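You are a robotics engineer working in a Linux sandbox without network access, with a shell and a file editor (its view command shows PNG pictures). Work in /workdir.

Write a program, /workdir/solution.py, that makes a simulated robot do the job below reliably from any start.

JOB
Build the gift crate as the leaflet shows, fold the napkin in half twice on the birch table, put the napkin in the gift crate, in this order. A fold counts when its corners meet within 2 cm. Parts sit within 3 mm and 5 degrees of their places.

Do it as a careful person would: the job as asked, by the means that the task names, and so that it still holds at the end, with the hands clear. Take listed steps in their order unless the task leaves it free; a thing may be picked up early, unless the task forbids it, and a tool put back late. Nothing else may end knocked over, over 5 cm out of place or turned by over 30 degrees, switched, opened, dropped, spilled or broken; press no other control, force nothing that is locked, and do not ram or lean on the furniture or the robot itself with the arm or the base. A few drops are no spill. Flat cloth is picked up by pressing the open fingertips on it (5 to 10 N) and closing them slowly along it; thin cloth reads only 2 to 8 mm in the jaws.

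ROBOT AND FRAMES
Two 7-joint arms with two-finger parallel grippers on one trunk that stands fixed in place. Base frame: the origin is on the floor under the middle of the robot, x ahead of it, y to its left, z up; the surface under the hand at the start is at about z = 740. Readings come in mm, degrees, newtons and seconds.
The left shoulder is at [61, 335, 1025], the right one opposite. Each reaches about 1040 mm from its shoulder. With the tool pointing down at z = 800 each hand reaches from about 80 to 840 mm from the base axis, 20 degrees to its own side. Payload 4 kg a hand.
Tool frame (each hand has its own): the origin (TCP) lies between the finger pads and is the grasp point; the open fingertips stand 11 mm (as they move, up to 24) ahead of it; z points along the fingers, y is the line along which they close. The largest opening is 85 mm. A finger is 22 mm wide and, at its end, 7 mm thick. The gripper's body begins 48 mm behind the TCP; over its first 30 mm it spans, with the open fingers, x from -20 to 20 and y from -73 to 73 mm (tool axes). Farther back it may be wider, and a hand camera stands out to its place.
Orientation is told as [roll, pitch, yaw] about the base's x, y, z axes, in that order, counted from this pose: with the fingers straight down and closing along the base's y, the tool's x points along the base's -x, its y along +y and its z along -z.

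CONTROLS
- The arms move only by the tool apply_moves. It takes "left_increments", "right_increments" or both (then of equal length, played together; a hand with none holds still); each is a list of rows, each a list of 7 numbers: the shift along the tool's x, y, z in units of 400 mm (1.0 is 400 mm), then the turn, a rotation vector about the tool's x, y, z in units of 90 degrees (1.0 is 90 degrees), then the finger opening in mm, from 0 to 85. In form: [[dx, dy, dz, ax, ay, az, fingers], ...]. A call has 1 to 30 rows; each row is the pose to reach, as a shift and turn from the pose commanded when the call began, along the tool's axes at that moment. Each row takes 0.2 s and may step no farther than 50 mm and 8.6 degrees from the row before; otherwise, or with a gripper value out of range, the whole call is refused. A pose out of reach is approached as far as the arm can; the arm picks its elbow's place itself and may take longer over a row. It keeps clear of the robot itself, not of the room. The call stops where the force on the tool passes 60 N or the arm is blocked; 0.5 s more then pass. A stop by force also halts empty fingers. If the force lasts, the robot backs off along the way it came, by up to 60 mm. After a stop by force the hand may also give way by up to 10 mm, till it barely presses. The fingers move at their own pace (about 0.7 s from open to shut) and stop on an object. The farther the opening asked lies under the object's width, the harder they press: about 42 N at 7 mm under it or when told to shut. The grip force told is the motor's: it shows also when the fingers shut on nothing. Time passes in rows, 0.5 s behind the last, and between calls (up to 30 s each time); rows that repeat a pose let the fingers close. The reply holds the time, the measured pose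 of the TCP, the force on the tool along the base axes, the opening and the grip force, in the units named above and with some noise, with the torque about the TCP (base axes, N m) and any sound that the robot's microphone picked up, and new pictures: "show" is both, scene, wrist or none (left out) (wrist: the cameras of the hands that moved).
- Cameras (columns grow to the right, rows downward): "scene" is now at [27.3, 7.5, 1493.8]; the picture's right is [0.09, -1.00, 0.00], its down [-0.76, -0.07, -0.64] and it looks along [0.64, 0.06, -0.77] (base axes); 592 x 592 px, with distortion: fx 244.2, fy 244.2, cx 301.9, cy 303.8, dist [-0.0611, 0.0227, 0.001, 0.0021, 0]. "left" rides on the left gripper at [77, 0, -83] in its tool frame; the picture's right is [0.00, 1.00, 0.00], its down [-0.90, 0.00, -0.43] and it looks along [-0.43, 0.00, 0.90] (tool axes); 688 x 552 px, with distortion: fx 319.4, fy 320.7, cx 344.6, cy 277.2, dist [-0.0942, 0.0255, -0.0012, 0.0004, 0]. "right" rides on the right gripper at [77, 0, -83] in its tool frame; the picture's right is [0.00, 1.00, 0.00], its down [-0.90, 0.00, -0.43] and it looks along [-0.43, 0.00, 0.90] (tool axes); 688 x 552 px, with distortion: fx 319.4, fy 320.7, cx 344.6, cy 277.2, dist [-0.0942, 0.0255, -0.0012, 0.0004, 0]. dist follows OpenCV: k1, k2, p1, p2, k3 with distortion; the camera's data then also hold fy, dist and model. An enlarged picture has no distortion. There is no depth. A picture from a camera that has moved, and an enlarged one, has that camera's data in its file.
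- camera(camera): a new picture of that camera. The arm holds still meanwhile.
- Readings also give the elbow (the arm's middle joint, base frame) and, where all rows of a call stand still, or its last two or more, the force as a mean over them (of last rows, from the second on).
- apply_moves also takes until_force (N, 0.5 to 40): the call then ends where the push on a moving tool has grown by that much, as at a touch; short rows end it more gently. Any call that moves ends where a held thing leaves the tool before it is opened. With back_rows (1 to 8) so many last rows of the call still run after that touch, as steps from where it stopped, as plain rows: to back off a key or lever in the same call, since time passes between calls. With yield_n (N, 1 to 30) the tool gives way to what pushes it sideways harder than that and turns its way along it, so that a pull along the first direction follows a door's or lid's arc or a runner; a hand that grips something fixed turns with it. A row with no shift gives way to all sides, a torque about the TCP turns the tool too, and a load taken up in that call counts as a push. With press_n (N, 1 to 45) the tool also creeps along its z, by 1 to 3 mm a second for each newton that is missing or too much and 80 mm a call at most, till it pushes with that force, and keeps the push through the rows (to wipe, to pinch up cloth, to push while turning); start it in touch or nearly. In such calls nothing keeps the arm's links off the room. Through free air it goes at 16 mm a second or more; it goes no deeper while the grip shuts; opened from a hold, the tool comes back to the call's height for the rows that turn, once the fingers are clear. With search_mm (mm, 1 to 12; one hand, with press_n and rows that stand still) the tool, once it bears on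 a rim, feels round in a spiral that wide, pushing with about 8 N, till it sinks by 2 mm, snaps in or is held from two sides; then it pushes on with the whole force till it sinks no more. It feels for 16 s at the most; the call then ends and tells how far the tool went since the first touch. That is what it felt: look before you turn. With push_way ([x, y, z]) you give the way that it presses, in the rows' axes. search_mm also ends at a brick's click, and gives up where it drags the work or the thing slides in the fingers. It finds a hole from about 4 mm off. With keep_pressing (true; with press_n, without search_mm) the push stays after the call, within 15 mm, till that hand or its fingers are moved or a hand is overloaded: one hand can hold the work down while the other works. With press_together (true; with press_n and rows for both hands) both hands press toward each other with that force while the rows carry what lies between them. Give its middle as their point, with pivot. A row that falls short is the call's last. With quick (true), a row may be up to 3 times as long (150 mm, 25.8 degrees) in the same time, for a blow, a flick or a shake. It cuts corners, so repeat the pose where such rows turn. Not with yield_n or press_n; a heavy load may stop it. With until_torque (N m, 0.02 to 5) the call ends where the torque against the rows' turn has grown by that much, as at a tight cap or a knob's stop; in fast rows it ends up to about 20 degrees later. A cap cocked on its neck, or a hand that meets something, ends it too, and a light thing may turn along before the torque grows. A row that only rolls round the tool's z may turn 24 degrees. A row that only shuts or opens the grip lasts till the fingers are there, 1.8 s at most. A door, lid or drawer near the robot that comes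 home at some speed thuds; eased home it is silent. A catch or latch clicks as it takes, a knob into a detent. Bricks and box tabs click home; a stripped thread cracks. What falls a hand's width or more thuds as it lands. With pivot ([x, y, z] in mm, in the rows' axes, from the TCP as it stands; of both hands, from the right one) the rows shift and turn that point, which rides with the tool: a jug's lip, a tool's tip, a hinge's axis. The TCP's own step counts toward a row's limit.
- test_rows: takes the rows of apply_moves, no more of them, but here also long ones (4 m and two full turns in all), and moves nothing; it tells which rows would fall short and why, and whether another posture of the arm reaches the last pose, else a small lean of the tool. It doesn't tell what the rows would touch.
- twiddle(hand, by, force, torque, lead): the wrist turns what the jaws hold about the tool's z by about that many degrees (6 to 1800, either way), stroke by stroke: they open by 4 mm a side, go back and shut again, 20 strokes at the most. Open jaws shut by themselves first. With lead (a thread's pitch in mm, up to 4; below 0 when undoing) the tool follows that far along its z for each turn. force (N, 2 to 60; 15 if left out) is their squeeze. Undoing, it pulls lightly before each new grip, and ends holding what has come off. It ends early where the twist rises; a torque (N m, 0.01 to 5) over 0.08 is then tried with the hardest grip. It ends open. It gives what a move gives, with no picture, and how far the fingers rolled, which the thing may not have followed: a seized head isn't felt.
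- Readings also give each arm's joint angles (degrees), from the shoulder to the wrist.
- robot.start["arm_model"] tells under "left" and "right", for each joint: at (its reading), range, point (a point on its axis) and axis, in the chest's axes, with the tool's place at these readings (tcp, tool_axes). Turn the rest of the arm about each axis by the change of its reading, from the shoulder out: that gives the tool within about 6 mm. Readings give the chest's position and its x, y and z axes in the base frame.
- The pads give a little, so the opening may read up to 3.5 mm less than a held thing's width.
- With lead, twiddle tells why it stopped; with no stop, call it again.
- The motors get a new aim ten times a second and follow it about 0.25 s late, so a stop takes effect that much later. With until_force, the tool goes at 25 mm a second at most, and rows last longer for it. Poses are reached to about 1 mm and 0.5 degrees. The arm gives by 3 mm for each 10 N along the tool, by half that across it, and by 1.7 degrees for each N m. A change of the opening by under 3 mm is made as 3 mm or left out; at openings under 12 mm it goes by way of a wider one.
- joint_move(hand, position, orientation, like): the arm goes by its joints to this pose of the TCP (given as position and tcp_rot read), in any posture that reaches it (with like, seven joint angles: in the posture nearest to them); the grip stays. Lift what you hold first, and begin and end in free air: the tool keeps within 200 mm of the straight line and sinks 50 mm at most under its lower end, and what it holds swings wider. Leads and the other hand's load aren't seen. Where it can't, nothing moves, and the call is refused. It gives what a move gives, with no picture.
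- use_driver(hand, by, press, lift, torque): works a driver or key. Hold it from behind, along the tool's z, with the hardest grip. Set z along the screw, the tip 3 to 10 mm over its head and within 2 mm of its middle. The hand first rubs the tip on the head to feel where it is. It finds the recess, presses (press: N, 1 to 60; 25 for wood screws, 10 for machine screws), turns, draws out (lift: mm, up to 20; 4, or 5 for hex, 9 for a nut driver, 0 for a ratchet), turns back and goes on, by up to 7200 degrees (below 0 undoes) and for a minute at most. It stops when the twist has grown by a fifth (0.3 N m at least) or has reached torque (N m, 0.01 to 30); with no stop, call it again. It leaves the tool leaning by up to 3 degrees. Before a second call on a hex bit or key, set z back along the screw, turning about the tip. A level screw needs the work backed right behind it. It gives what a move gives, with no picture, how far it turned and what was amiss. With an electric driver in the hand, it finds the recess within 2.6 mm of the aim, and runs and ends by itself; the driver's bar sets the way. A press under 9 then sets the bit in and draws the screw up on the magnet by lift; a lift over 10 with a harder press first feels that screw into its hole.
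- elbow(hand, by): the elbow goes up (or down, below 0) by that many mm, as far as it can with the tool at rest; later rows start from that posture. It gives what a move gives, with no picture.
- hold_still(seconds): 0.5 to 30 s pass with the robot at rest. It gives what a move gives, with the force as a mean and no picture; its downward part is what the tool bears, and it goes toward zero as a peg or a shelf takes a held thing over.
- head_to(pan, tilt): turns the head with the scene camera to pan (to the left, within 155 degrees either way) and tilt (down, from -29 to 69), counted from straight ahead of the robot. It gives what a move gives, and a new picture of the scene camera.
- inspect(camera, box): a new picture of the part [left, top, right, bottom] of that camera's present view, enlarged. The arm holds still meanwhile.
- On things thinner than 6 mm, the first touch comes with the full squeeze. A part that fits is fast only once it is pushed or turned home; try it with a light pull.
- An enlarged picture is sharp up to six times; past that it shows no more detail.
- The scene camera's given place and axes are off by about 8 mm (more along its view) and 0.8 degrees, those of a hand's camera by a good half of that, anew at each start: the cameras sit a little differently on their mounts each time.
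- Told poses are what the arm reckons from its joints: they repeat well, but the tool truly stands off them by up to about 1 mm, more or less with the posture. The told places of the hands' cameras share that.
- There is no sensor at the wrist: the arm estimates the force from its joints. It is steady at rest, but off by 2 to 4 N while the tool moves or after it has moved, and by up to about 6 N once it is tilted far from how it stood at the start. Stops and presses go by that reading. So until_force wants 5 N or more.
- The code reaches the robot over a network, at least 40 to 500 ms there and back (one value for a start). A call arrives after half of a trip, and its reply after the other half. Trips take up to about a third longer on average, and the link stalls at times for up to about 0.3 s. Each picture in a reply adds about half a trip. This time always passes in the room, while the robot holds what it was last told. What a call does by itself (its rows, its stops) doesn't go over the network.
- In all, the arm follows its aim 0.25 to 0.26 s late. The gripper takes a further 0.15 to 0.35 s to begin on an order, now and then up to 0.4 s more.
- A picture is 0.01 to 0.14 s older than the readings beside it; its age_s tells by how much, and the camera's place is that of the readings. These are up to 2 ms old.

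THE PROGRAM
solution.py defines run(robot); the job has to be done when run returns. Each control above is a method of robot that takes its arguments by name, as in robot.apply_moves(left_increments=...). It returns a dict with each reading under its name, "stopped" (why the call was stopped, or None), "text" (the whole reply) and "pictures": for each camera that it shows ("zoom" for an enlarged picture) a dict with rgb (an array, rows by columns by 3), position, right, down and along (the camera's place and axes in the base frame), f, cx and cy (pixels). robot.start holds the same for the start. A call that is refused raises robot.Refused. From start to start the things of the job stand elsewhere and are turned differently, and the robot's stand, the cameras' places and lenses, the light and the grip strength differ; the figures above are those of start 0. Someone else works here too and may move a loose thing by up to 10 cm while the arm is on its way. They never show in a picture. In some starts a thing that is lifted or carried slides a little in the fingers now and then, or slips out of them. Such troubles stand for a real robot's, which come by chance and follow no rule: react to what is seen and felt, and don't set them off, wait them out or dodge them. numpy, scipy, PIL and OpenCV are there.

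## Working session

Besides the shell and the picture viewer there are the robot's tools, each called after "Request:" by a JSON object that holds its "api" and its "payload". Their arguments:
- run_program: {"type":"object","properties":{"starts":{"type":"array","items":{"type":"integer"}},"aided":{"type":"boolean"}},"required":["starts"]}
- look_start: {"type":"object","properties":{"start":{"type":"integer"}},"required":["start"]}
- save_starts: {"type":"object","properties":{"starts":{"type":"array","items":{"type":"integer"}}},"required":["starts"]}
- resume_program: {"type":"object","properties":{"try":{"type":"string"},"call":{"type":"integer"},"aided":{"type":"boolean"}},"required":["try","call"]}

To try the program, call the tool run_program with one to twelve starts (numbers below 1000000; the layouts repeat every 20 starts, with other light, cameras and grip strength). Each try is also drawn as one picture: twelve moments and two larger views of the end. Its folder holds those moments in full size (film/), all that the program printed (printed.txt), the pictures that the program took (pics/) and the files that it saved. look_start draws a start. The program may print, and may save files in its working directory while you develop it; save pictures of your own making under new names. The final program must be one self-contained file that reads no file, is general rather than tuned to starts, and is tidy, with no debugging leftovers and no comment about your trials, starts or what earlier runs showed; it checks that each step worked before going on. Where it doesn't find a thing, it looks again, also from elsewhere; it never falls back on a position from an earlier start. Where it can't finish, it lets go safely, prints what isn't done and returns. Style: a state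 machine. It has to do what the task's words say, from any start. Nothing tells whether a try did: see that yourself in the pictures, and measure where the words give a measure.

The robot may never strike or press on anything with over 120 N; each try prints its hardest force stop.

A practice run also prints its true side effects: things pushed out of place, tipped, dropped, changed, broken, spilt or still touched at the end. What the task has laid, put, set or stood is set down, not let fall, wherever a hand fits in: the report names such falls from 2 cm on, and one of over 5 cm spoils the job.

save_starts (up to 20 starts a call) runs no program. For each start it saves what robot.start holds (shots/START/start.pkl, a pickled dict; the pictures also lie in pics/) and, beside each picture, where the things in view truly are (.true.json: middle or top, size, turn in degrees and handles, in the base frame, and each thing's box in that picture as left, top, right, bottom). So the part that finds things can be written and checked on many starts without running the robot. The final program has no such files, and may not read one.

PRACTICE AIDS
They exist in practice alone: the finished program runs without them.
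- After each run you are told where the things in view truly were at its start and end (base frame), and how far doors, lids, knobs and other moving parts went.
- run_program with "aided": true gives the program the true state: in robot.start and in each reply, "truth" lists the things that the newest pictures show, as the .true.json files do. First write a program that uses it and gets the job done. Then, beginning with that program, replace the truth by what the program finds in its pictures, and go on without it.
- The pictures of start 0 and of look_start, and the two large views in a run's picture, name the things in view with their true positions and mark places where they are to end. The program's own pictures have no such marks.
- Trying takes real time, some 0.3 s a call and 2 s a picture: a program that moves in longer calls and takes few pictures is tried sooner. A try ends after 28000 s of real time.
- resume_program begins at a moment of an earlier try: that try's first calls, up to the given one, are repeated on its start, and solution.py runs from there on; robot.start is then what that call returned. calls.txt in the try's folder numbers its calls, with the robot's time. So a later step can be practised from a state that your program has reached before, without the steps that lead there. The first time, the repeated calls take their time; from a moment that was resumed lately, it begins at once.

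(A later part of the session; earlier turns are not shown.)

View /workdir/v/a.png

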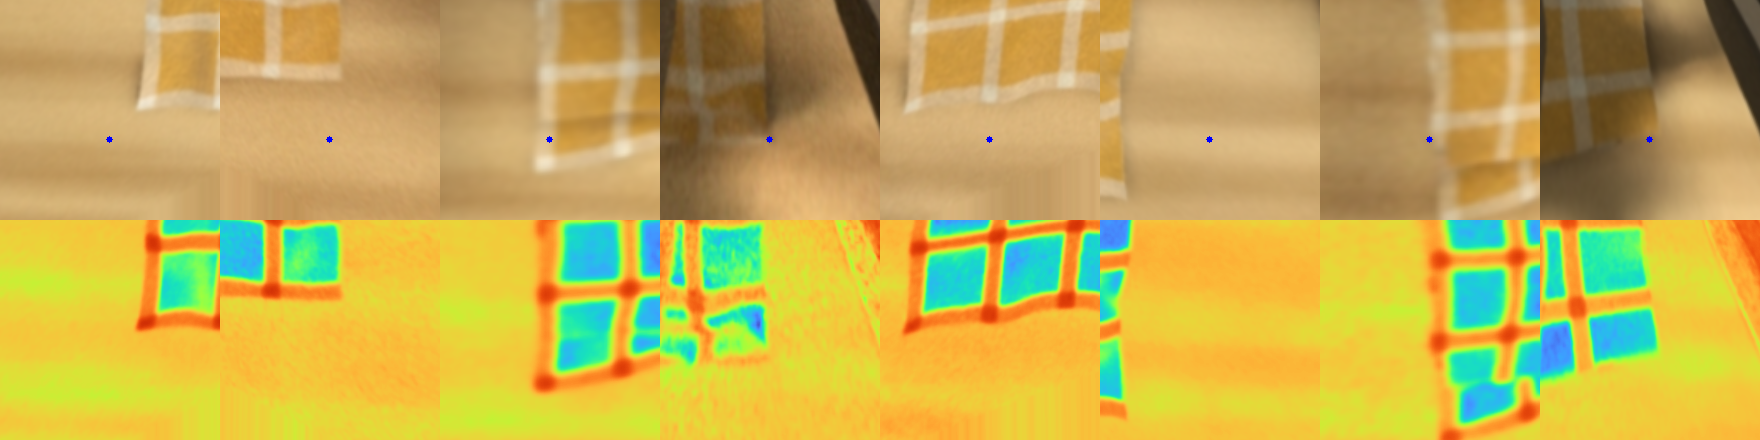

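```bash
cd /workdir && wc -l src/*.py dev/*.py && cat src/a_core.py
```

```text
   358 src/a_core.py
   218 src/b_slats.py
   219 src/c_crate.py
   118 src/d_cloth.py
   331 src/f_build.py
   283 src/g_fold.py
    96 src/z_run.py
    49 dev/base.py
    17 dev/e1.py
     5 dev/e10.py
    18 dev/e11.py
    26 dev/e12.py
    15 dev/e13.py
    15 dev/e14.py
    25 dev/e15.py
    14 dev/e16.py
    17 dev/e17.py
     7 dev/e18.py
    21 dev/e19.py
    23 dev/e2.py
    14 dev/e20.py
    16 dev/e21.py
    40 dev/e22.py
    15 dev/e23.py
    36 dev/e24.py
    74 dev/e25.py
    17 dev/e3.py
    10 dev/e4.py
    25 dev/e5.py
    15 dev/e6.py
     8 dev/e7.py
    15 dev/e8.py
    10 dev/e9.py
    13 dev/m.py
   118 dev/nap.py
    55 dev/off.py
    12 dev/ortho.py
    28 dev/plan_all.py
     6 dev/t1.py
     9 dev/t2.py
    28 dev/t3.py
    15 dev/t4.py
     8 dev/t5.py
     7 dev/t6.py
    10 dev/t7.py
    12 dev/t8.py
    50 dev/util.py
  2541 total
"""Builds the gift crate, folds the napkin twice on the table and lays it in the crate.

Lengths are in mm and angles in degrees, in the base frame unless said otherwise.
"""
import collections
import itertools

import cv2
import numpy as np
from scipy import ndimage, optimize, stats
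from scipy.spatial.transform import Rotation

UP = np.array([0.0, 0.0, 1.0])
TOOL_DOWN = np.diag([-1.0, 1.0, -1.0])
USUAL_CAST = np.array([0.05, -0.1])     # the tints of white, until a camera's own are measured


class Trouble(Exception):
    """The job cannot be carried on."""


class Interrupted(Exception):
    """A move through free air was stopped: the hand met something or lost what it held."""


# ---------------------------------------------------------------- geometry

def unit(v):
    v = np.asarray(v, float)
    return v / np.linalg.norm(v, axis=-1, keepdims=True)


def dist(a, b):
    return float(np.linalg.norm(np.asarray(a, float) - np.asarray(b, float)))


def heading(yaw):
    return np.array([np.cos(np.radians(yaw)), np.sin(np.radians(yaw)), 0.0])


def yaw_of(v):
    return float(np.degrees(np.arctan2(v[1], v[0])))


def nearest_turn(angle, to, period=360.0):
    """The angle, give or take whole periods, that lies nearest to another."""
    return to + (angle - to + period / 2) % period - period / 2


def at_height(p, z):
    return np.array([p[0], p[1], z], float)


def turn(axis, angle):
    return Rotation.from_rotvec(unit(axis) * angle, degrees=True).as_matrix()


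def tool_axes(yaw, lean=0.0):
    """Fingers down and turned by yaw; a lean above 0 tips the hand toward its camera's side."""
    return turn(UP, yaw) @ turn([0, 1, 0], -lean) @ TOOL_DOWN


def fingertip_reach(opening):
    """How far the fingertips stand ahead of the TCP."""
    return float(np.interp(opening, [0, 14, 26, 40, 60, 85], [24.0, 24.4, 23.9, 22.4, 18.8, 11.0]))


# ---------------------------------------------------------------- pictures

class View:
    """A picture with its camera, set right by the mount's error (shift, rotation vector) and the colour cast."""

    def __init__(self, picture, mount=np.zeros(6), cast=USUAL_CAST):
        self.picture, self.cast = picture, cast
        self.rgb = np.asarray(picture["rgb"])
        self.height, self.width = self.rgb.shape[:2]
        self.set_mount(mount)
        self.focal = np.array([picture["f"], picture.get("fy", picture["f"])], float)
        self.centre = np.array([picture["cx"], picture["cy"]], float) - 0.5
        self.distortion = np.array(picture.get("dist", np.zeros(5)), float)
        self.smooth = cv2.GaussianBlur(self.rgb.astype(np.float32), (0, 0), 0.8)

    def set_mount(self, mount):
        told = np.column_stack([self.picture[k] for k in ("right", "down", "along")])
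        self.position = np.asarray(self.picture["position"], float) + told @ mount[:3]
        self.axes = told @ Rotation.from_rotvec(mount[3:], degrees=True).as_matrix()

    def _distort(self, x, y):
        k1, k2, p1, p2, k3 = self.distortion
        r2 = x * x + y * y
        gain = 1 + r2 * (k1 + r2 * (k2 + r2 * k3))
        return (x * gain + 2 * p1 * x * y + p2 * (r2 + 2 * x * x),
                y * gain + p1 * (r2 + 2 * y * y) + 2 * p2 * x * y)

    def project(self, points):
        local = (np.asarray(points, float) - self.position) @ self.axes
        depth = np.maximum(local[..., 2], 1.0)
        x, y = self._distort(np.clip(local[..., 0] / depth, -9, 9), np.clip(local[..., 1] / depth, -9, 9))
        return np.stack([x, y], -1) * self.focal + self.centre

    def ray(self, pixels):
        seen = (np.asarray(pixels, float) - self.centre) / self.focal
        ideal = seen.copy()
        for _ in range(12):
            ideal += seen - np.stack(self._distort(ideal[..., 0], ideal[..., 1]), -1)
        return unit(np.concatenate([ideal, np.ones_like(ideal[..., :1])], -1) @ self.axes.T)

    def on_level(self, pixels, z):
        rays = self.ray(pixels)
        return self.position + rays * ((z - self.position[2]) / rays[..., 2:])

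    def shows(self, points, margin=2):
        px = self.project(points)
        return ((px[..., 0] >= margin) & (px[..., 0] < self.width - margin)
                & (px[..., 1] >= margin) & (px[..., 1] < self.height - margin))

    def mm_per_pixel(self, point):
        return dist(point, self.position) / self.focal[0]

    def colours(self, points):
        return sample(self.smooth, self.project(points))

    def tints(self, points):
        """Red and blue against green, as log ratios: shade hardly changes them."""
        colours = self.colours(points)
        red, green, blue = np.moveaxis(np.log(colours + 8.0), -1, 0)
        cut_off = 0.12 * ramp(colours[..., 0], 235, 252) * ramp(red - green, 0.1, 0.25)
        return red - green + cut_off - self.cast[0], blue - green - self.cast[1]

    def outline_fit(self, points, tangents, shifts, faint):
        """How well (up to 1) a model outline lies on the picture's edges, for each shift in pixels.

        faint is the relative step in colour per pixel that counts as half an edge.
        """
        pixels = self.project(points)
        along = unit(self.project(points + 0.1 * tangents) - pixels)
        at = pixels + shifts[..., None, :]
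        level = np.linalg.norm(sample(self.smooth, at), axis=-1) + 20
        edge, clutter = (np.linalg.norm(sample(self.smooth, at + d / 2) - sample(self.smooth, at - d / 2), axis=-1)
                         for d in (along[:, ::-1] * [1, -1], along))
        return ((edge - clutter) / (edge + clutter + faint * level)).mean(-1)


def square_of_shifts(span, step):
    steps = np.arange(-span, span + step / 2, step)
    return np.stack(np.meshgrid(steps, steps, indexing="ij"), -1)


def sample(image, pixels):
    shape = pixels.shape[:-1]
    flat = pixels.astype(np.float32).reshape(-1, 2)
    flat = np.pad(flat, ((0, -len(flat) % 1024), (0, 0))).reshape(-1, 1024, 2)
    found = cv2.remap(image, flat, None, cv2.INTER_LINEAR, borderMode=cv2.BORDER_REPLICATE)
    return found.reshape(-1, *image.shape[2:])[:int(np.prod(shape))].reshape(*shape, *image.shape[2:])


def ramp(values, zero, one):
    return np.clip((values - zero) / (one - zero), 0, 1)


class Grid:
    """A level raster in space: rows run along x, columns along y."""

    def __init__(self, low, high, z, step):
        self.low, self.z, self.step = np.array(low[:2], float), z, step
        x, y = np.meshgrid(np.arange(low[0], high[0], step), np.arange(low[1], high[1], step), indexing="ij")
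        self.points = np.stack([x, y, np.full_like(x, z, dtype=float)], -1)
        self.shape = x.shape

    def point(self, cells):
        xy = self.low + np.asarray(cells, float) * self.step
        return np.concatenate([xy, np.full_like(xy[..., :1], self.z)], -1)

    def cell(self, points):
        return (np.asarray(points, float)[..., :2] - self.low) / self.step

    def read(self, image, points):
        return ndimage.map_coordinates(image, np.moveaxis(self.cell(points), -1, 0), order=1)


def peak(scores):
    """Place of the highest score in a 2D array, between its cells."""
    best = np.array(np.unravel_index(np.argmax(scores), scores.shape))
    place = best.astype(float)
    for axis, step in enumerate(np.eye(2, dtype=int)):
        if 0 < best[axis] < scores.shape[axis] - 1:
            a, b, c = (scores[tuple(best + k * step)] for k in (-1, 0, 1))
            place[axis] += 0.5 * (a - c) / min(a - 2 * b + c, -1e-9)
    return place


# ---------------------------------------------------------------- arms

class Hand:
    """One arm with its gripper and camera. A pose is a pair: the TCP's position and the tool's axes."""

    def __init__(self, robot, side):
        self.robot, self.side = robot, side
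        self.sign = 1 if side == "left" else -1
        self.shoulder = np.array(robot.start["arm_model"][side]["point"][1]) + robot.start["chest position"]
        self.mount, self.cast = np.zeros(6), USUAL_CAST
        self.note(robot.start)
        self.opening = min(self.width, 85.0)

    def note(self, reply):
        self.position = np.array(reply[self.side + "_position"], float)
        self.axes = Rotation.from_euler("xyz", reply[self.side + "_tcp_rot"], degrees=True).as_matrix() @ TOOL_DOWN
        self.width = reply[self.side + "_grip_width"]
        self.joints = reply[self.side + "_joint angles"]
        self.stopped = reply["stopped"]
        self.reply = reply

    @property
    def pose(self):
        return self.position, self.axes

    @property
    def tip(self):
        return self.position + self.axes[:, 2] * fingertip_reach(self.opening)

    def wrist_yaw(self, axes):
        """Yaw, counted within the range that this arm's wrist turns through."""
        return nearest_turn(yaw_of(axes[:, 1]) - 90, 140 * self.sign)

    def reaches(self, position, axes):
        wrist = position - 309.5 * axes[:, 2]
        bend = self.sign * (self.wrist_yaw(axes) - yaw_of(wrist - self.shoulder))
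        return 256 < dist(wrist, self.shoulder) < 720 and 5 < bend < 325

    def within_reach(self, point, axes, ahead=24.0):
        """The pose with this point so far ahead of the TCP, leaning and turned as far as the arm needs it."""
        bend = self.sign * (self.wrist_yaw(axes) - yaw_of(point - self.shoulder))
        axes = turn(UP, self.sign * (np.clip(bend, 8, 322) - bend)) @ axes
        hinge = np.cross(UP, self.shoulder - point)
        for lean in sorted(np.arange(-55, 56), key=abs):
            leaning = turn(hinge, lean) @ axes
            if 265 < dist(point - (309.5 + ahead) * leaning[:, 2], self.shoulder) < 712:
                return point - ahead * leaning[:, 2], leaning
        raise Trouble("the napkin is out of reach")

    def over_shoulder_zone(self, position, axes):
        """The pose, raised if the arm cannot fold so far."""
        wrist = position - 309.5 * axes[:, 2] - self.shoulder
        if np.linalg.norm(wrist) < 255:
            position = position + UP * (np.sqrt(255 ** 2 - wrist[0] ** 2 - wrist[1] ** 2) - wrist[2])
        return position, axes

    def way(self, start, end):
        """The straight way between two poses, as a function of its share, and the angle turned on it."""
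        spin = self.wrist_yaw(end[1]) - self.wrist_yaw(start[1])
        rest = Rotation.from_matrix(start[1].T @ turn(UP, -spin) @ end[1]).as_rotvec(degrees=True)

        def pose_at(share):
            return (start[0] + (end[0] - start[0]) * share,
                    turn(UP, spin * share) @ start[1] @ Rotation.from_rotvec(rest * share, degrees=True).as_matrix())

        return pose_at, abs(spin) + np.linalg.norm(rest)

    def path(self, stops, step=40.0, swing=8.0):
        """Poses along straight ways from here through the stops; the wrist turns as its range allows."""
        poses = [self.pose]
        for stop in stops:
            pose_at, angle = self.way(poses[-1], stop)
            count = int(np.ceil(max(dist(stop[0], poses[-1][0]) / step, angle / swing) - 1e-3))
            poses += [pose_at(share) for share in np.linspace(0, 1, count + 1)[1:]]
        return poses[1:] or poses

    def row(self, pose):
        shift = self.axes.T @ (pose[0] - self.position) / 400
        spin = Rotation.from_matrix(self.axes.T @ pose[1]).as_rotvec(degrees=True) / 90
        return [float(v) for v in (*shift, *spin, self.opening)]

    def command(self, poses, **options):
        self.note(self.robot.apply_moves(**{self.side + "_increments": [self.row(pose) for pose in poses]}, **options))

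    def go(self, *stops, opening=None, step=40.0):
        """Through free air by way of the stops."""
        if opening is not None:
            self.opening = opening
        poses = [self.over_shoulder_zone(*pose) for pose in self.path(stops, step)]
        while poses:
            chunk, poses = poses[:14], poses[14:]
            self.command(self.path(chunk, 49.0, 8.5)[:30])
            if self.stopped:
                raise Interrupted(self.stopped)
            if dist(self.position, chunk[-1][0]) > 12 or dist(self.axes, chunk[-1][1]) > 0.15:
                raise Interrupted("the arm fell short")

    def feel(self, position, axes, force=6.0, step=2.5):
        """Slowly toward a pose, until the hand meets something. Tells whether it did."""
        self.command(self.path([(position, axes)], max(step, dist(position, self.position) / 30)), until_force=force)
        return bool(self.stopped)

    def settle(self, position, axes):
        """Small corrections until the pose is met closely."""
        for _ in range(4):
            off = np.degrees(Rotation.from_matrix(self.axes.T @ axes).magnitude())
            if dist(self.position[:2], position[:2]) + 1.8 * off < 0.7 and abs(self.position[2] - position[2]) < 1.5:
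                break
            self.go((position, axes))

    def rise(self, z, step=40.0):
        if self.position[2] < z - 3:
            self.go((at_height(self.position, z), self.axes), step=step)

    def grip(self, opening):
        self.opening = opening
        self.command([self.pose] * 3)

    def take_posture(self, position, yaw):
        """Goes to a pose with the elbow up and out, and the wrist's range centred as planned."""
        bearing = yaw_of(position - self.shoulder) * self.sign
        like = [-bearing - 20, 25, -30, 95, 15, 62, float(np.clip(165 + bearing - self.sign * yaw, -170, 170))]
        self.note(self.robot.joint_move(hand=self.side, position=[float(v) for v in position],
                                        orientation=[0.0, 0.0, float(nearest_turn(yaw, 0))], like=like))

    def look(self):
        return View(self.robot.camera(camera=self.side)["pictures"][self.side], self.mount, self.cast)

    def look_closer(self, view, points, margin):
        """An enlarged picture round the points, with a margin in pixels."""
        pixels, size = view.project(points), np.array([view.width, view.height], float)
        low, high = pixels.min(0) - margin, pixels.max(0) + margin
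        half = size / 2 * np.clip(((high - low) / size).max(), 1 / 6, 1)
        middle = np.clip((low + high) / 2, half, size - half)
        box = [int(round(v)) for v in (*(middle - half), *(middle + half))]
        return View(self.robot.inspect(camera=self.side, box=box)["pictures"]["zoom"], self.mount, self.cast)


def command_all(poses, **options):
    """Plays the poses of one or both hands, given by hand, in one call."""
    robot = next(iter(poses)).robot
    reply = robot.apply_moves(**{hand.side + "_increments": [hand.row(pose) for pose in own]
                                 for hand, own in poses.items()}, **options)
    for hand in poses:
        hand.note(reply)
    return reply["stopped"]


def go_together(hands, stops, step):
    """Moves the hands in step; each stop holds a pose for each of them."""
    stops = list(stops)
    while stops:
        poses, last = {hand: [] for hand in hands}, [hand.pose for hand in hands]
        while stops:
            ways = [hand.way(start, end) for hand, start, end in zip(hands, last, stops[0])]
            count = int(np.ceil(max(max(dist(start[0], end[0]) / step, angle / 7, 0.1)
                                    for start, end, (_, angle) in zip(last, stops[0], ways))))
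            shares = np.linspace(0, 1, count + 1)[1:31 - len(poses[hands[0]])]
            for hand, (pose_at, _) in zip(hands, ways):
                poses[hand] += [pose_at(share) for share in shares]
            if len(shares) < count:
                break
            last = stops.pop(0)
        if command_all(poses):
            raise Interrupted(hands[0].stopped)
        if any(dist(hand.position, poses[hand][-1][0]) > 12 for hand in hands):
            raise Interrupted("an arm fell short")
```

```bash
cd /workdir && cat src/d_cloth.py src/c_crate.py
```

```text
# ---------------------------------------------------------------- seeing the napkin

NAPKIN_SIDE = 320.0
STRIPE = 7.5            # the width of the check's white stripes; one may run along an edge
TRAY_SIZE, TRAY_HEIGHT = np.array([170.0, 200.0]), 16.0


def yellow(view, points):
    """How surely (0 to 1) the points show the napkin's yellow fields."""
    red, blue = view.tints(points)
    return ramp(blue, -0.45, -0.68) * ramp(red + blue * 0.6, 0.05, -0.05) * view.shows(points)


def table_edge(view, inside, outward, length):
    """How far outward from a point on the table its edge lies: the sharpest drop in brightness."""
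    steps = np.arange(0, length, 1.0)
    points = inside + steps[:, None, None] * outward + np.arange(-70, 70, 4.0)[:, None] * np.cross(UP, outward)
    green = view.colours(points)[..., 1]
    drops = np.median((green[:-6] - green[6:]) * view.shows(points[6:]), 1)
    return float(steps[np.argmax(ndimage.gaussian_filter1d(drops, 1.5))] + 3)


class Tray:
    def __init__(self, middle, yaw):
        self.middle, self.yaw = np.array(middle, float), float(yaw)

    def gap_to(self, points):
        """From the rim outward; below 0 inside."""
        beyond = abs((np.asarray(points) - self.middle) @ turn(UP, self.yaw))[..., :2] - TRAY_SIZE / 2
        return np.linalg.norm(np.maximum(beyond, 0), axis=-1) + np.minimum(beyond.max(-1), 0)


def find_tray(view, about, reach):
    """The tray, full or empty, by its rim against the wood, and the fit (up to 1)."""
    grid = Grid(about - reach - 150, about + reach + 150, about[2], 1.5)
    blue = view.tints(grid.points)[1]
    wood = ramp(blue, -0.06, -0.16) * ramp(blue, -0.62, -0.5) * view.shows(grid.points)
    other = (1 - wood) * view.shows(grid.points)
    shares = np.linspace(-0.8, 0.8, 14)[:, None]
    near = np.linalg.norm(grid.points - about, axis=-1) <= reach
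    best = (-1.0, None)
    for yaw in np.arange(-45, 45, 1.5):
        outward = np.repeat([heading(yaw + side)[:2] for side in range(0, 360, 90)], len(shares), 0)
        rim = (outward @ turn(UP, yaw)[:2, :2] + np.tile(shares, (4, 1)) * (outward @ turn(UP, yaw - 90)[:2, :2]))
        rim = rim * TRAY_SIZE / 2 @ turn(UP, -yaw)[:2, :2]
        fits = near * (slid_mean(other, (rim - 2.5 * outward) / grid.step)
                       + slid_mean(wood, (rim + 3.5 * outward) / grid.step) - 1)
        if fits.max() > best[0]:
            best = (float(fits.max()), Tray(grid.point(peak(fits)), yaw))
    return best[1], best[0]


class Cloth:
    """The napkin in a picture, taken to lie level. The outline runs round its yellow fields."""

    def __init__(self, view, grid, allowed):
        self.view, self.grid = view, grid
        self.yellow = yellow(view, grid.points) * allowed
        fields = ndimage.binary_opening(self.yellow > 0.5, iterations=2).astype(np.uint8)
        disc = cv2.getStructuringElement(cv2.MORPH_ELLIPSE, (int(24 / grid.step) | 1,) * 2)
        joined = cv2.morphologyEx(fields, cv2.MORPH_CLOSE, disc, borderValue=0)
        contours = cv2.findContours(joined, cv2.RETR_EXTERNAL, cv2.CHAIN_APPROX_NONE)[0]
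        contour = max(contours, key=cv2.contourArea, default=np.zeros((1, 1, 2), np.int32))
        self.mask = cv2.fillPoly(np.zeros_like(fields), [contour], 1) > 0
        self.outline = grid.point(contour[:, 0, ::-1])
        self.area = self.mask.sum() * grid.step ** 2
        self.middle = grid.points[self.mask].mean(0)

    def farthest(self, direction):
        return self.outline[np.argmax(self.outline @ direction)]

    def weave(self, point, radius):
        """The yaw, within 45 degrees of 0, along which the stripes run round a point."""
        along_x, along_y = np.gradient(ndimage.gaussian_filter(self.yellow, 2 / self.grid.step))
        near = self.mask & (np.linalg.norm(self.grid.points - point, axis=-1) < radius)
        slopes = (along_x + 1j * along_y)[near]
        return float(np.degrees(np.angle((slopes ** 4 / (abs(slopes) ** 2 + 1e-9)).sum())) / 4)

    def border(self, point, outward, half_width=12.0):
        """Where the outline lies, seen from a point in the given direction."""
        steps = np.arange(-60, 340, 0.5)
        aside = np.linspace(-half_width, half_width, 7)[:, None, None] * np.cross(UP, outward)
        inside = self.grid.read(self.mask.astype(np.float32), point + aside + steps[:, None] * outward) > 0.5
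        return point + outward * np.percentile(np.where(inside, steps, steps[0]).max(1), 70)

    def profile(self, start, way, steps, half_width):
        """The blue tint along a band, step by step."""
        aside = np.arange(-half_width, half_width + 1, 2.0)[:, None, None] * np.cross(UP, way)
        return np.median(self.view.tints(start + aside + steps[:, None] * way)[1], 0)

    def edge_stripe(self, point, outward, half_width):
        """How much (0 to 1) a white stripe shows just beyond the yellow at this edge."""
        along = np.linspace(-half_width, half_width, 9)[:, None] * np.cross(UP, outward)
        edges = [self.border(spot, outward) for spot in point + along]
        steps = np.arange(-56, 22.0)
        blue = np.median([self.profile(edge, outward, steps, 8) for edge in edges], 0)
        wood, stripe = np.median(blue[steps > 13]), blue[steps < -30].max()
        return float((blue[(steps > 1) & (steps < 8)].max() - wood) / max(stripe - wood, 0.03))

    def edge(self, point, outward, half_width):
        """Where the cloth ends, seen from a point in the given direction, with a white stripe if it shows one."""
        share = self.edge_stripe(point, outward, half_width)
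        dbg('   stripe', round(share, 2))
        return self.border(point, outward) + outward * STRIPE * (share > 0.6)

    def frame(self, point, yaw, spans):
        """The corners of the cloth's part round a point: near left, near right, far right, far left.

        spans tells how far from the point, ahead and to the left, the sides are measured.
        """
        ahead, left = heading(yaw), heading(yaw + 90)
        corners = []
        for x, y in ((-1, 1), (-1, -1), (1, -1), (1, 1)):
            spot = point + ahead * x * spans[0] + left * y * spans[1]
            corners.append(self.border(spot, ahead * x) + self.border(spot, left * y) - spot)
        return np.array(corners)


# ---------------------------------------------------------------- seeing the crate

BASE_SIDE, BASE_HEIGHT = 236.0, 11.0
PEG_RADIUS, PEG_HEIGHT, PEG_TIP_RADIUS, PEG_TAPER = 2.8, 49.0, 1.4, 4.0

# The leaflet's steps 2 to 6, slat by slat: colour, layer, and the side's direction from the crate's middle.
LEAFLET = [(colour, layer, side)
           for layer, colour in enumerate(("purple", "orange", "purple", "orange", "purple"))
           for side in ((0, 180) if colour == "purple" else (90, 270))]


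class Crate:
    """The crate's base: the middle of its upper face, and its turn (0 when square to the robot)."""

    def __init__(self, middle, yaw):
        self.middle, self.yaw = np.array(middle, float), float(yaw)

    def pegs(self):
        return np.array([self.middle + heading(self.yaw + 45 + 90 * k) * HOLE_SPAN / np.sqrt(2) for k in range(4)])

    def place_of(self, step):
        colour, layer, side = LEAFLET[step]
        middle = self.middle + heading(self.yaw + side) * HOLE_SPAN / 2 + UP * SLAT_HEIGHT * (layer + 1)
        return Slat(colour, [middle + heading(self.yaw + side + 90) * HOLE_SPAN / 2 * end for end in (-1, 1)])

    def covers(self, points, margin=0.0):
        offset = np.asarray(points)[..., :2] - self.middle[:2]
        return np.maximum(*(abs(offset @ heading(self.yaw + a)[:2]) for a in (0, 90))) < BASE_SIDE / 2 + margin


def slid_mean(image, offsets):
    """For each cell, the mean of the image at these offsets (in cells) from it."""
    offsets = np.round(offsets).astype(int)
    pad = int(abs(offsets).max())
    wide = np.pad(image, pad)
    rows, columns = image.shape
    return sum(wide[pad + r:pad + r + rows, pad + c:pad + c + columns] for r, c in offsets) / len(offsets)


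def find_crate(view, grid, built, about_yaw):
    """Rough pose of the crate, by its base's outline or the slats already on it, and the fit (up to 1)."""
    colours = view.colours(grid.points)
    red, blue = view.tints(grid.points)
    seen = view.shows(grid.points)
    light = colours.sum(-1) > 0.45 * np.percentile(colours.sum(-1)[seen], 80)
    wood = (seen & light & (red > -0.1) & (red < 0.27) & (blue < -0.07)).astype(np.float32)
    wood = cv2.blur(wood, (int(130 / grid.step),) * 2, borderType=cv2.BORDER_CONSTANT)
    slopes = np.array(np.gradient(colours, axis=(0, 1))) / (colours.mean(-1, keepdims=True) + 12)
    steps = range(max(0, built - 4), built)
    paints = [paint(view, grid.points + UP * SLAT_HEIGHT * (LEAFLET[s][1] + 1), LEAFLET[s][0]) for s in steps]
    shares = np.linspace(0.04, 0.96, 12)[:, None]
    best = (-1.0, None)
    for yaw in about_yaw + np.arange(-45, 45, 1.5):
        terms = []
        for step, painted in zip(steps, paints):
            holes = Crate(np.zeros(3), yaw).place_of(step).holes[:, :2]
            terms.append(slid_mean(painted, (holes[0] + (holes[1] - holes[0]) * shares) / grid.step))
        for side in range(0, 360, 90) if built < 3 else ():
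            out, along = heading(yaw + side)[:2], heading(yaw + side + 90)[:2]
            edge, clutter = (np.linalg.norm(slopes[0] * d[0] + slopes[1] * d[1], axis=-1) for d in (out, along))
            edges = seen * (edge - clutter) / (edge + clutter + 0.05)
            terms.append(slid_mean(edges, (out / 2 + along * (shares - 0.5)) * BASE_SIDE / grid.step))
        fits = (np.mean(terms, 0) * 2 + np.min(terms, 0)) / 3 * ramp(wood, 0.3, 0.7)
        if fits.max() > best[0]:
            best = (float(fits.max()), Crate(grid.point(peak(fits)), yaw))
    return best[1], best[0]


def peg_outline(view, foot, covered):
    """Points and tangents of what the camera sees of a peg above the height that slats cover."""
    toward = unit((view.position - foot) * [1, 1, 0])
    aside = np.cross(UP, toward)
    angles = np.linspace(0, 2 * np.pi, 20, endpoint=False)[:, None]
    spokes = np.cos(angles) * toward + np.sin(angles) * aside
    points, tangents = [foot + UP * PEG_HEIGHT + PEG_TIP_RADIUS * spokes], [np.cross(UP, spokes)]
    heights = np.linspace(covered + 1, PEG_HEIGHT - PEG_TAPER, 14)[:, None]
    for side in (-1, 1):
        points.append(foot + side * PEG_RADIUS * aside + UP * heights)
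        tangents.append(np.tile(UP, (len(heights), 1)))
    return np.concatenate(points), np.concatenate(tangents)


def peg_in_hole(view, foot, slat_top):
    """How well the picture shows a peg's tip standing out of a slat."""
    points, tangents = peg_outline(view, foot, min(slat_top - foot[2], PEG_HEIGHT - PEG_TAPER - 2))
    return float(view.outline_fit(points, tangents, square_of_shifts(5, 0.5), 0.03).max())


def fit_crate(views, crate, built, reach, pegs):
    """The crate's exact pose from its pegs, within reach (mm) of a guess, and each peg's fit."""
    covered = SLAT_HEIGHT * ((built + 1) // 2)
    maps = []
    for k in pegs:
        foot = crate.pegs()[k]
        tip = foot + UP * PEG_HEIGHT
        for view in views:
            if view.shows(np.array([tip, foot + UP * covered]), 6).all():
                span = np.ceil(1.6 * reach / view.mm_per_pixel(tip))
                step = max(0.5, span / 30)
                fits = view.outline_fit(*peg_outline(view, foot, covered), square_of_shifts(span, step), 0.03)
                maps.append((k, view, span, step, fits))
    if not maps:
        return crate, np.zeros(len(pegs))
    arms = crate.pegs() - crate.middle

    def peg_fits(changes):
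        found = np.zeros((4, len(changes)))
        for k, view, span, step, fits in maps:
            tip = crate.pegs()[k] + UP * PEG_HEIGHT
            moved = changes * [1, 1, 0] + changes[:, 2:] * unit(np.cross(UP, arms[k]))
            cells = (view.project(tip + moved) - view.project(tip) + span) / step
            found[k] += ndimage.map_coordinates(fits, cells.T, order=1) / sum(m[0] == k for m in maps)
        return found

    change = np.zeros(3)
    for span, step in ((reach, max(0.4, reach / 16)), (0.7, 0.1)):
        changes = change + np.array(list(itertools.product(np.arange(-span, span + step / 2, step), repeat=3)))
        change = changes[np.argmax(peg_fits(changes).sum(0))]
    yaw = crate.yaw + np.degrees(change[2] / np.linalg.norm(arms[0]))
    return Crate(crate.middle + change * [1, 1, 0], yaw), peg_fits(change[None])[list(pegs), 0]


def calibrate_on_pegs(views, crate, built):
    """A camera's mount error, from pictures of a crate whose pose is about known, and the pegs' fit in the poorest."""
    values = np.zeros(10)
    for reach in (14, 4, 2):
        seen = [fit_crate([view], crate, built, reach, range(4)) for view in views]
        pixels = [view.project(found.pegs() + UP * PEG_HEIGHT) for view, (found, _) in zip(views, seen)]

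        def errors(values):
            tips = Crate(crate.middle + values[6:9], crate.yaw + values[9]).pegs() + UP * PEG_HEIGHT
            for view in views:
                view.set_mount(values[:6])
            missed = [view.project(tips) - found for view, found in zip(views, pixels)]
            return np.concatenate([np.ravel(missed), values / [10, 10, 10, 1, 1, 1, 4, 4, 3, 1]])

        values = optimize.least_squares(errors, values, loss="cauchy", f_scale=reach / 2).x
        dbg('pegs', values, np.std(errors(values)[:-10]))
    return values[:6], min(fits.mean() for _, fits in seen)


def slat_sits(view, place):
    """Whether a slat shows at its place, and not farther out as it would if it sat higher."""
    along = np.linspace(-85, 85, 18)[:, None]
    away = np.sign((place.middle - view.position) @ place.axes()[:, 1])
    upon = paint(view, place.points(along, [-4.0, 0.0, 4.0]), place.colour)
    beyond = paint(view, place.points(along, away * (SLAT_WIDTH / 2 + 3)), place.colour)
    return upon.mean(0).min() > 0.6 and beyond.mean() < 0.3


# ---------------------------------------------------------------- the leaflet, which stands in the way

STAND_WIDTH, STAND_DEPTH, STAND_HEIGHT = 420.0, 193.0, 265.0
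UP_FACE = unit([STAND_DEPTH / 2, 0, STAND_HEIGHT])

# Balls (x, y, z, radius in the tool's frame) that take in the gripper, its camera and the wrist.
HAND_BALLS = np.array([[0, 0, 0, 25], [0, -43, -62, 23], [0, 43, -62, 23], [77, 0, -95, 30],
                       [0, 0, -120, 48], [0, 0, -200, 48], [0, 0, -290, 50]], float)


class Stand:
    """The leaflet, which stands like a tent: the right end of its front foot, and its turn."""

    def __init__(self, corner, yaw):
        self.corner, self.axes = np.array(corner, float), turn(UP, yaw)

    def gap_to(self, points):
        x, y, z = np.moveaxis((points - self.corner) @ self.axes, -1, 0)
        out, up = unit([STAND_HEIGHT, STAND_DEPTH / 2])
        face = np.maximum((abs(x - STAND_DEPTH / 2) - STAND_DEPTH / 2) * out + z * up, z - STAND_HEIGHT)
        return np.hypot(np.maximum(face, 0), np.maximum(abs(y - STAND_WIDTH / 2) - STAND_WIDTH / 2, 0))

    def gap_to_hand(self, position, axes, balls=HAND_BALLS):
        return float((self.gap_to(position + balls[:, :3] @ axes.T) - balls[:, 3]).min())

    def in_front(self, position, room=140.0):
        """The nearest point with that much room to the line of the front foot."""
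        return position - self.axes[:, 0] * max(0.0, (position - self.corner) @ self.axes[:, 0] + room)


def paper(red, blue):
    return ramp(abs(red), 0.17, 0.11) * ramp(abs(blue), 0.18, 0.11)


def find_stand(views, table_z):
    """The leaflet by its lower and right edges, where paper meets wood, and by its print; with the fit (up to 1)."""
    feet = np.linspace(15, STAND_WIDTH / 2, 8)[:, None] * [0, 1, 0]
    sides = np.linspace(12, 100, 6)[:, None] * UP_FACE
    face = (sides[:, None] + feet).reshape(-1, 3)
    best = np.array([640.0, -220.0, 0.0])
    for span, step, yaws, margin in ((210, 7, np.arange(-15, 16, 3.0), 9), (12, 1.5, np.arange(-3, 3.1, 0.75), 3)):
        on_paper = np.concatenate([feet + margin * UP_FACE, sides + [0, margin, 0]])
        on_wood = np.concatenate([feet - [margin, 0, 0], sides - [0, margin, 0]])
        corners = Grid(best - span, best + span, table_z, step).points.reshape(-1, 1, 3)
        fits = np.zeros((len(yaws), len(corners)))
        for fit, yaw in zip(fits, best[2] + yaws):
            inner, outer, print_ = (corners + points @ turn(UP, yaw).T for points in (on_paper, on_wood, face))
            edges = inked = 0.0
            for view in views:
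                (red, blue), (_, wood_blue) = view.tints(inner), view.tints(outer)
                edges = np.maximum(edges, ramp(blue - wood_blue, 0.03, 0.2) * paper(red, blue) * view.shows(inner))
                inked = np.maximum(inked, ((1 - paper(*view.tints(print_))) * view.shows(print_)).mean(1))
            fit += np.sqrt(edges[:, :len(feet)].mean(1) * edges[:, len(feet):].mean(1)) * ramp(inked, 0.05, 0.2)
        k, c = np.unravel_index(np.argmax(fits), fits.shape)
        best = np.array([*corners[c, 0, :2], best[2] + yaws[k]])
    return Stand(at_height(best, table_z), best[2]), float(fits.max())


def colour_cast(view, stand):
    """The tints that a camera gives to the leaflet's white paper."""
    spots = np.arange(10, 200, 6.0)[:, None, None] * UP_FACE + np.arange(10, STAND_WIDTH - 5, 6.0)[:, None] * [0, 1, 0]
    spots = stand.corner + spots.reshape(-1, 3) @ stand.axes.T
    darkest, brightest = view.colours(spots).min(-1), view.colours(spots).max(-1)
    usable = view.shows(spots) & (paper(*view.tints(spots)) > 0.5) & (brightest < 250)
    if usable.sum() < 50:
        return view.cast
    return view.cast + np.median(view.tints(spots[usable & (darkest > 0.7 * np.median(darkest[usable]))]), 1)
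```

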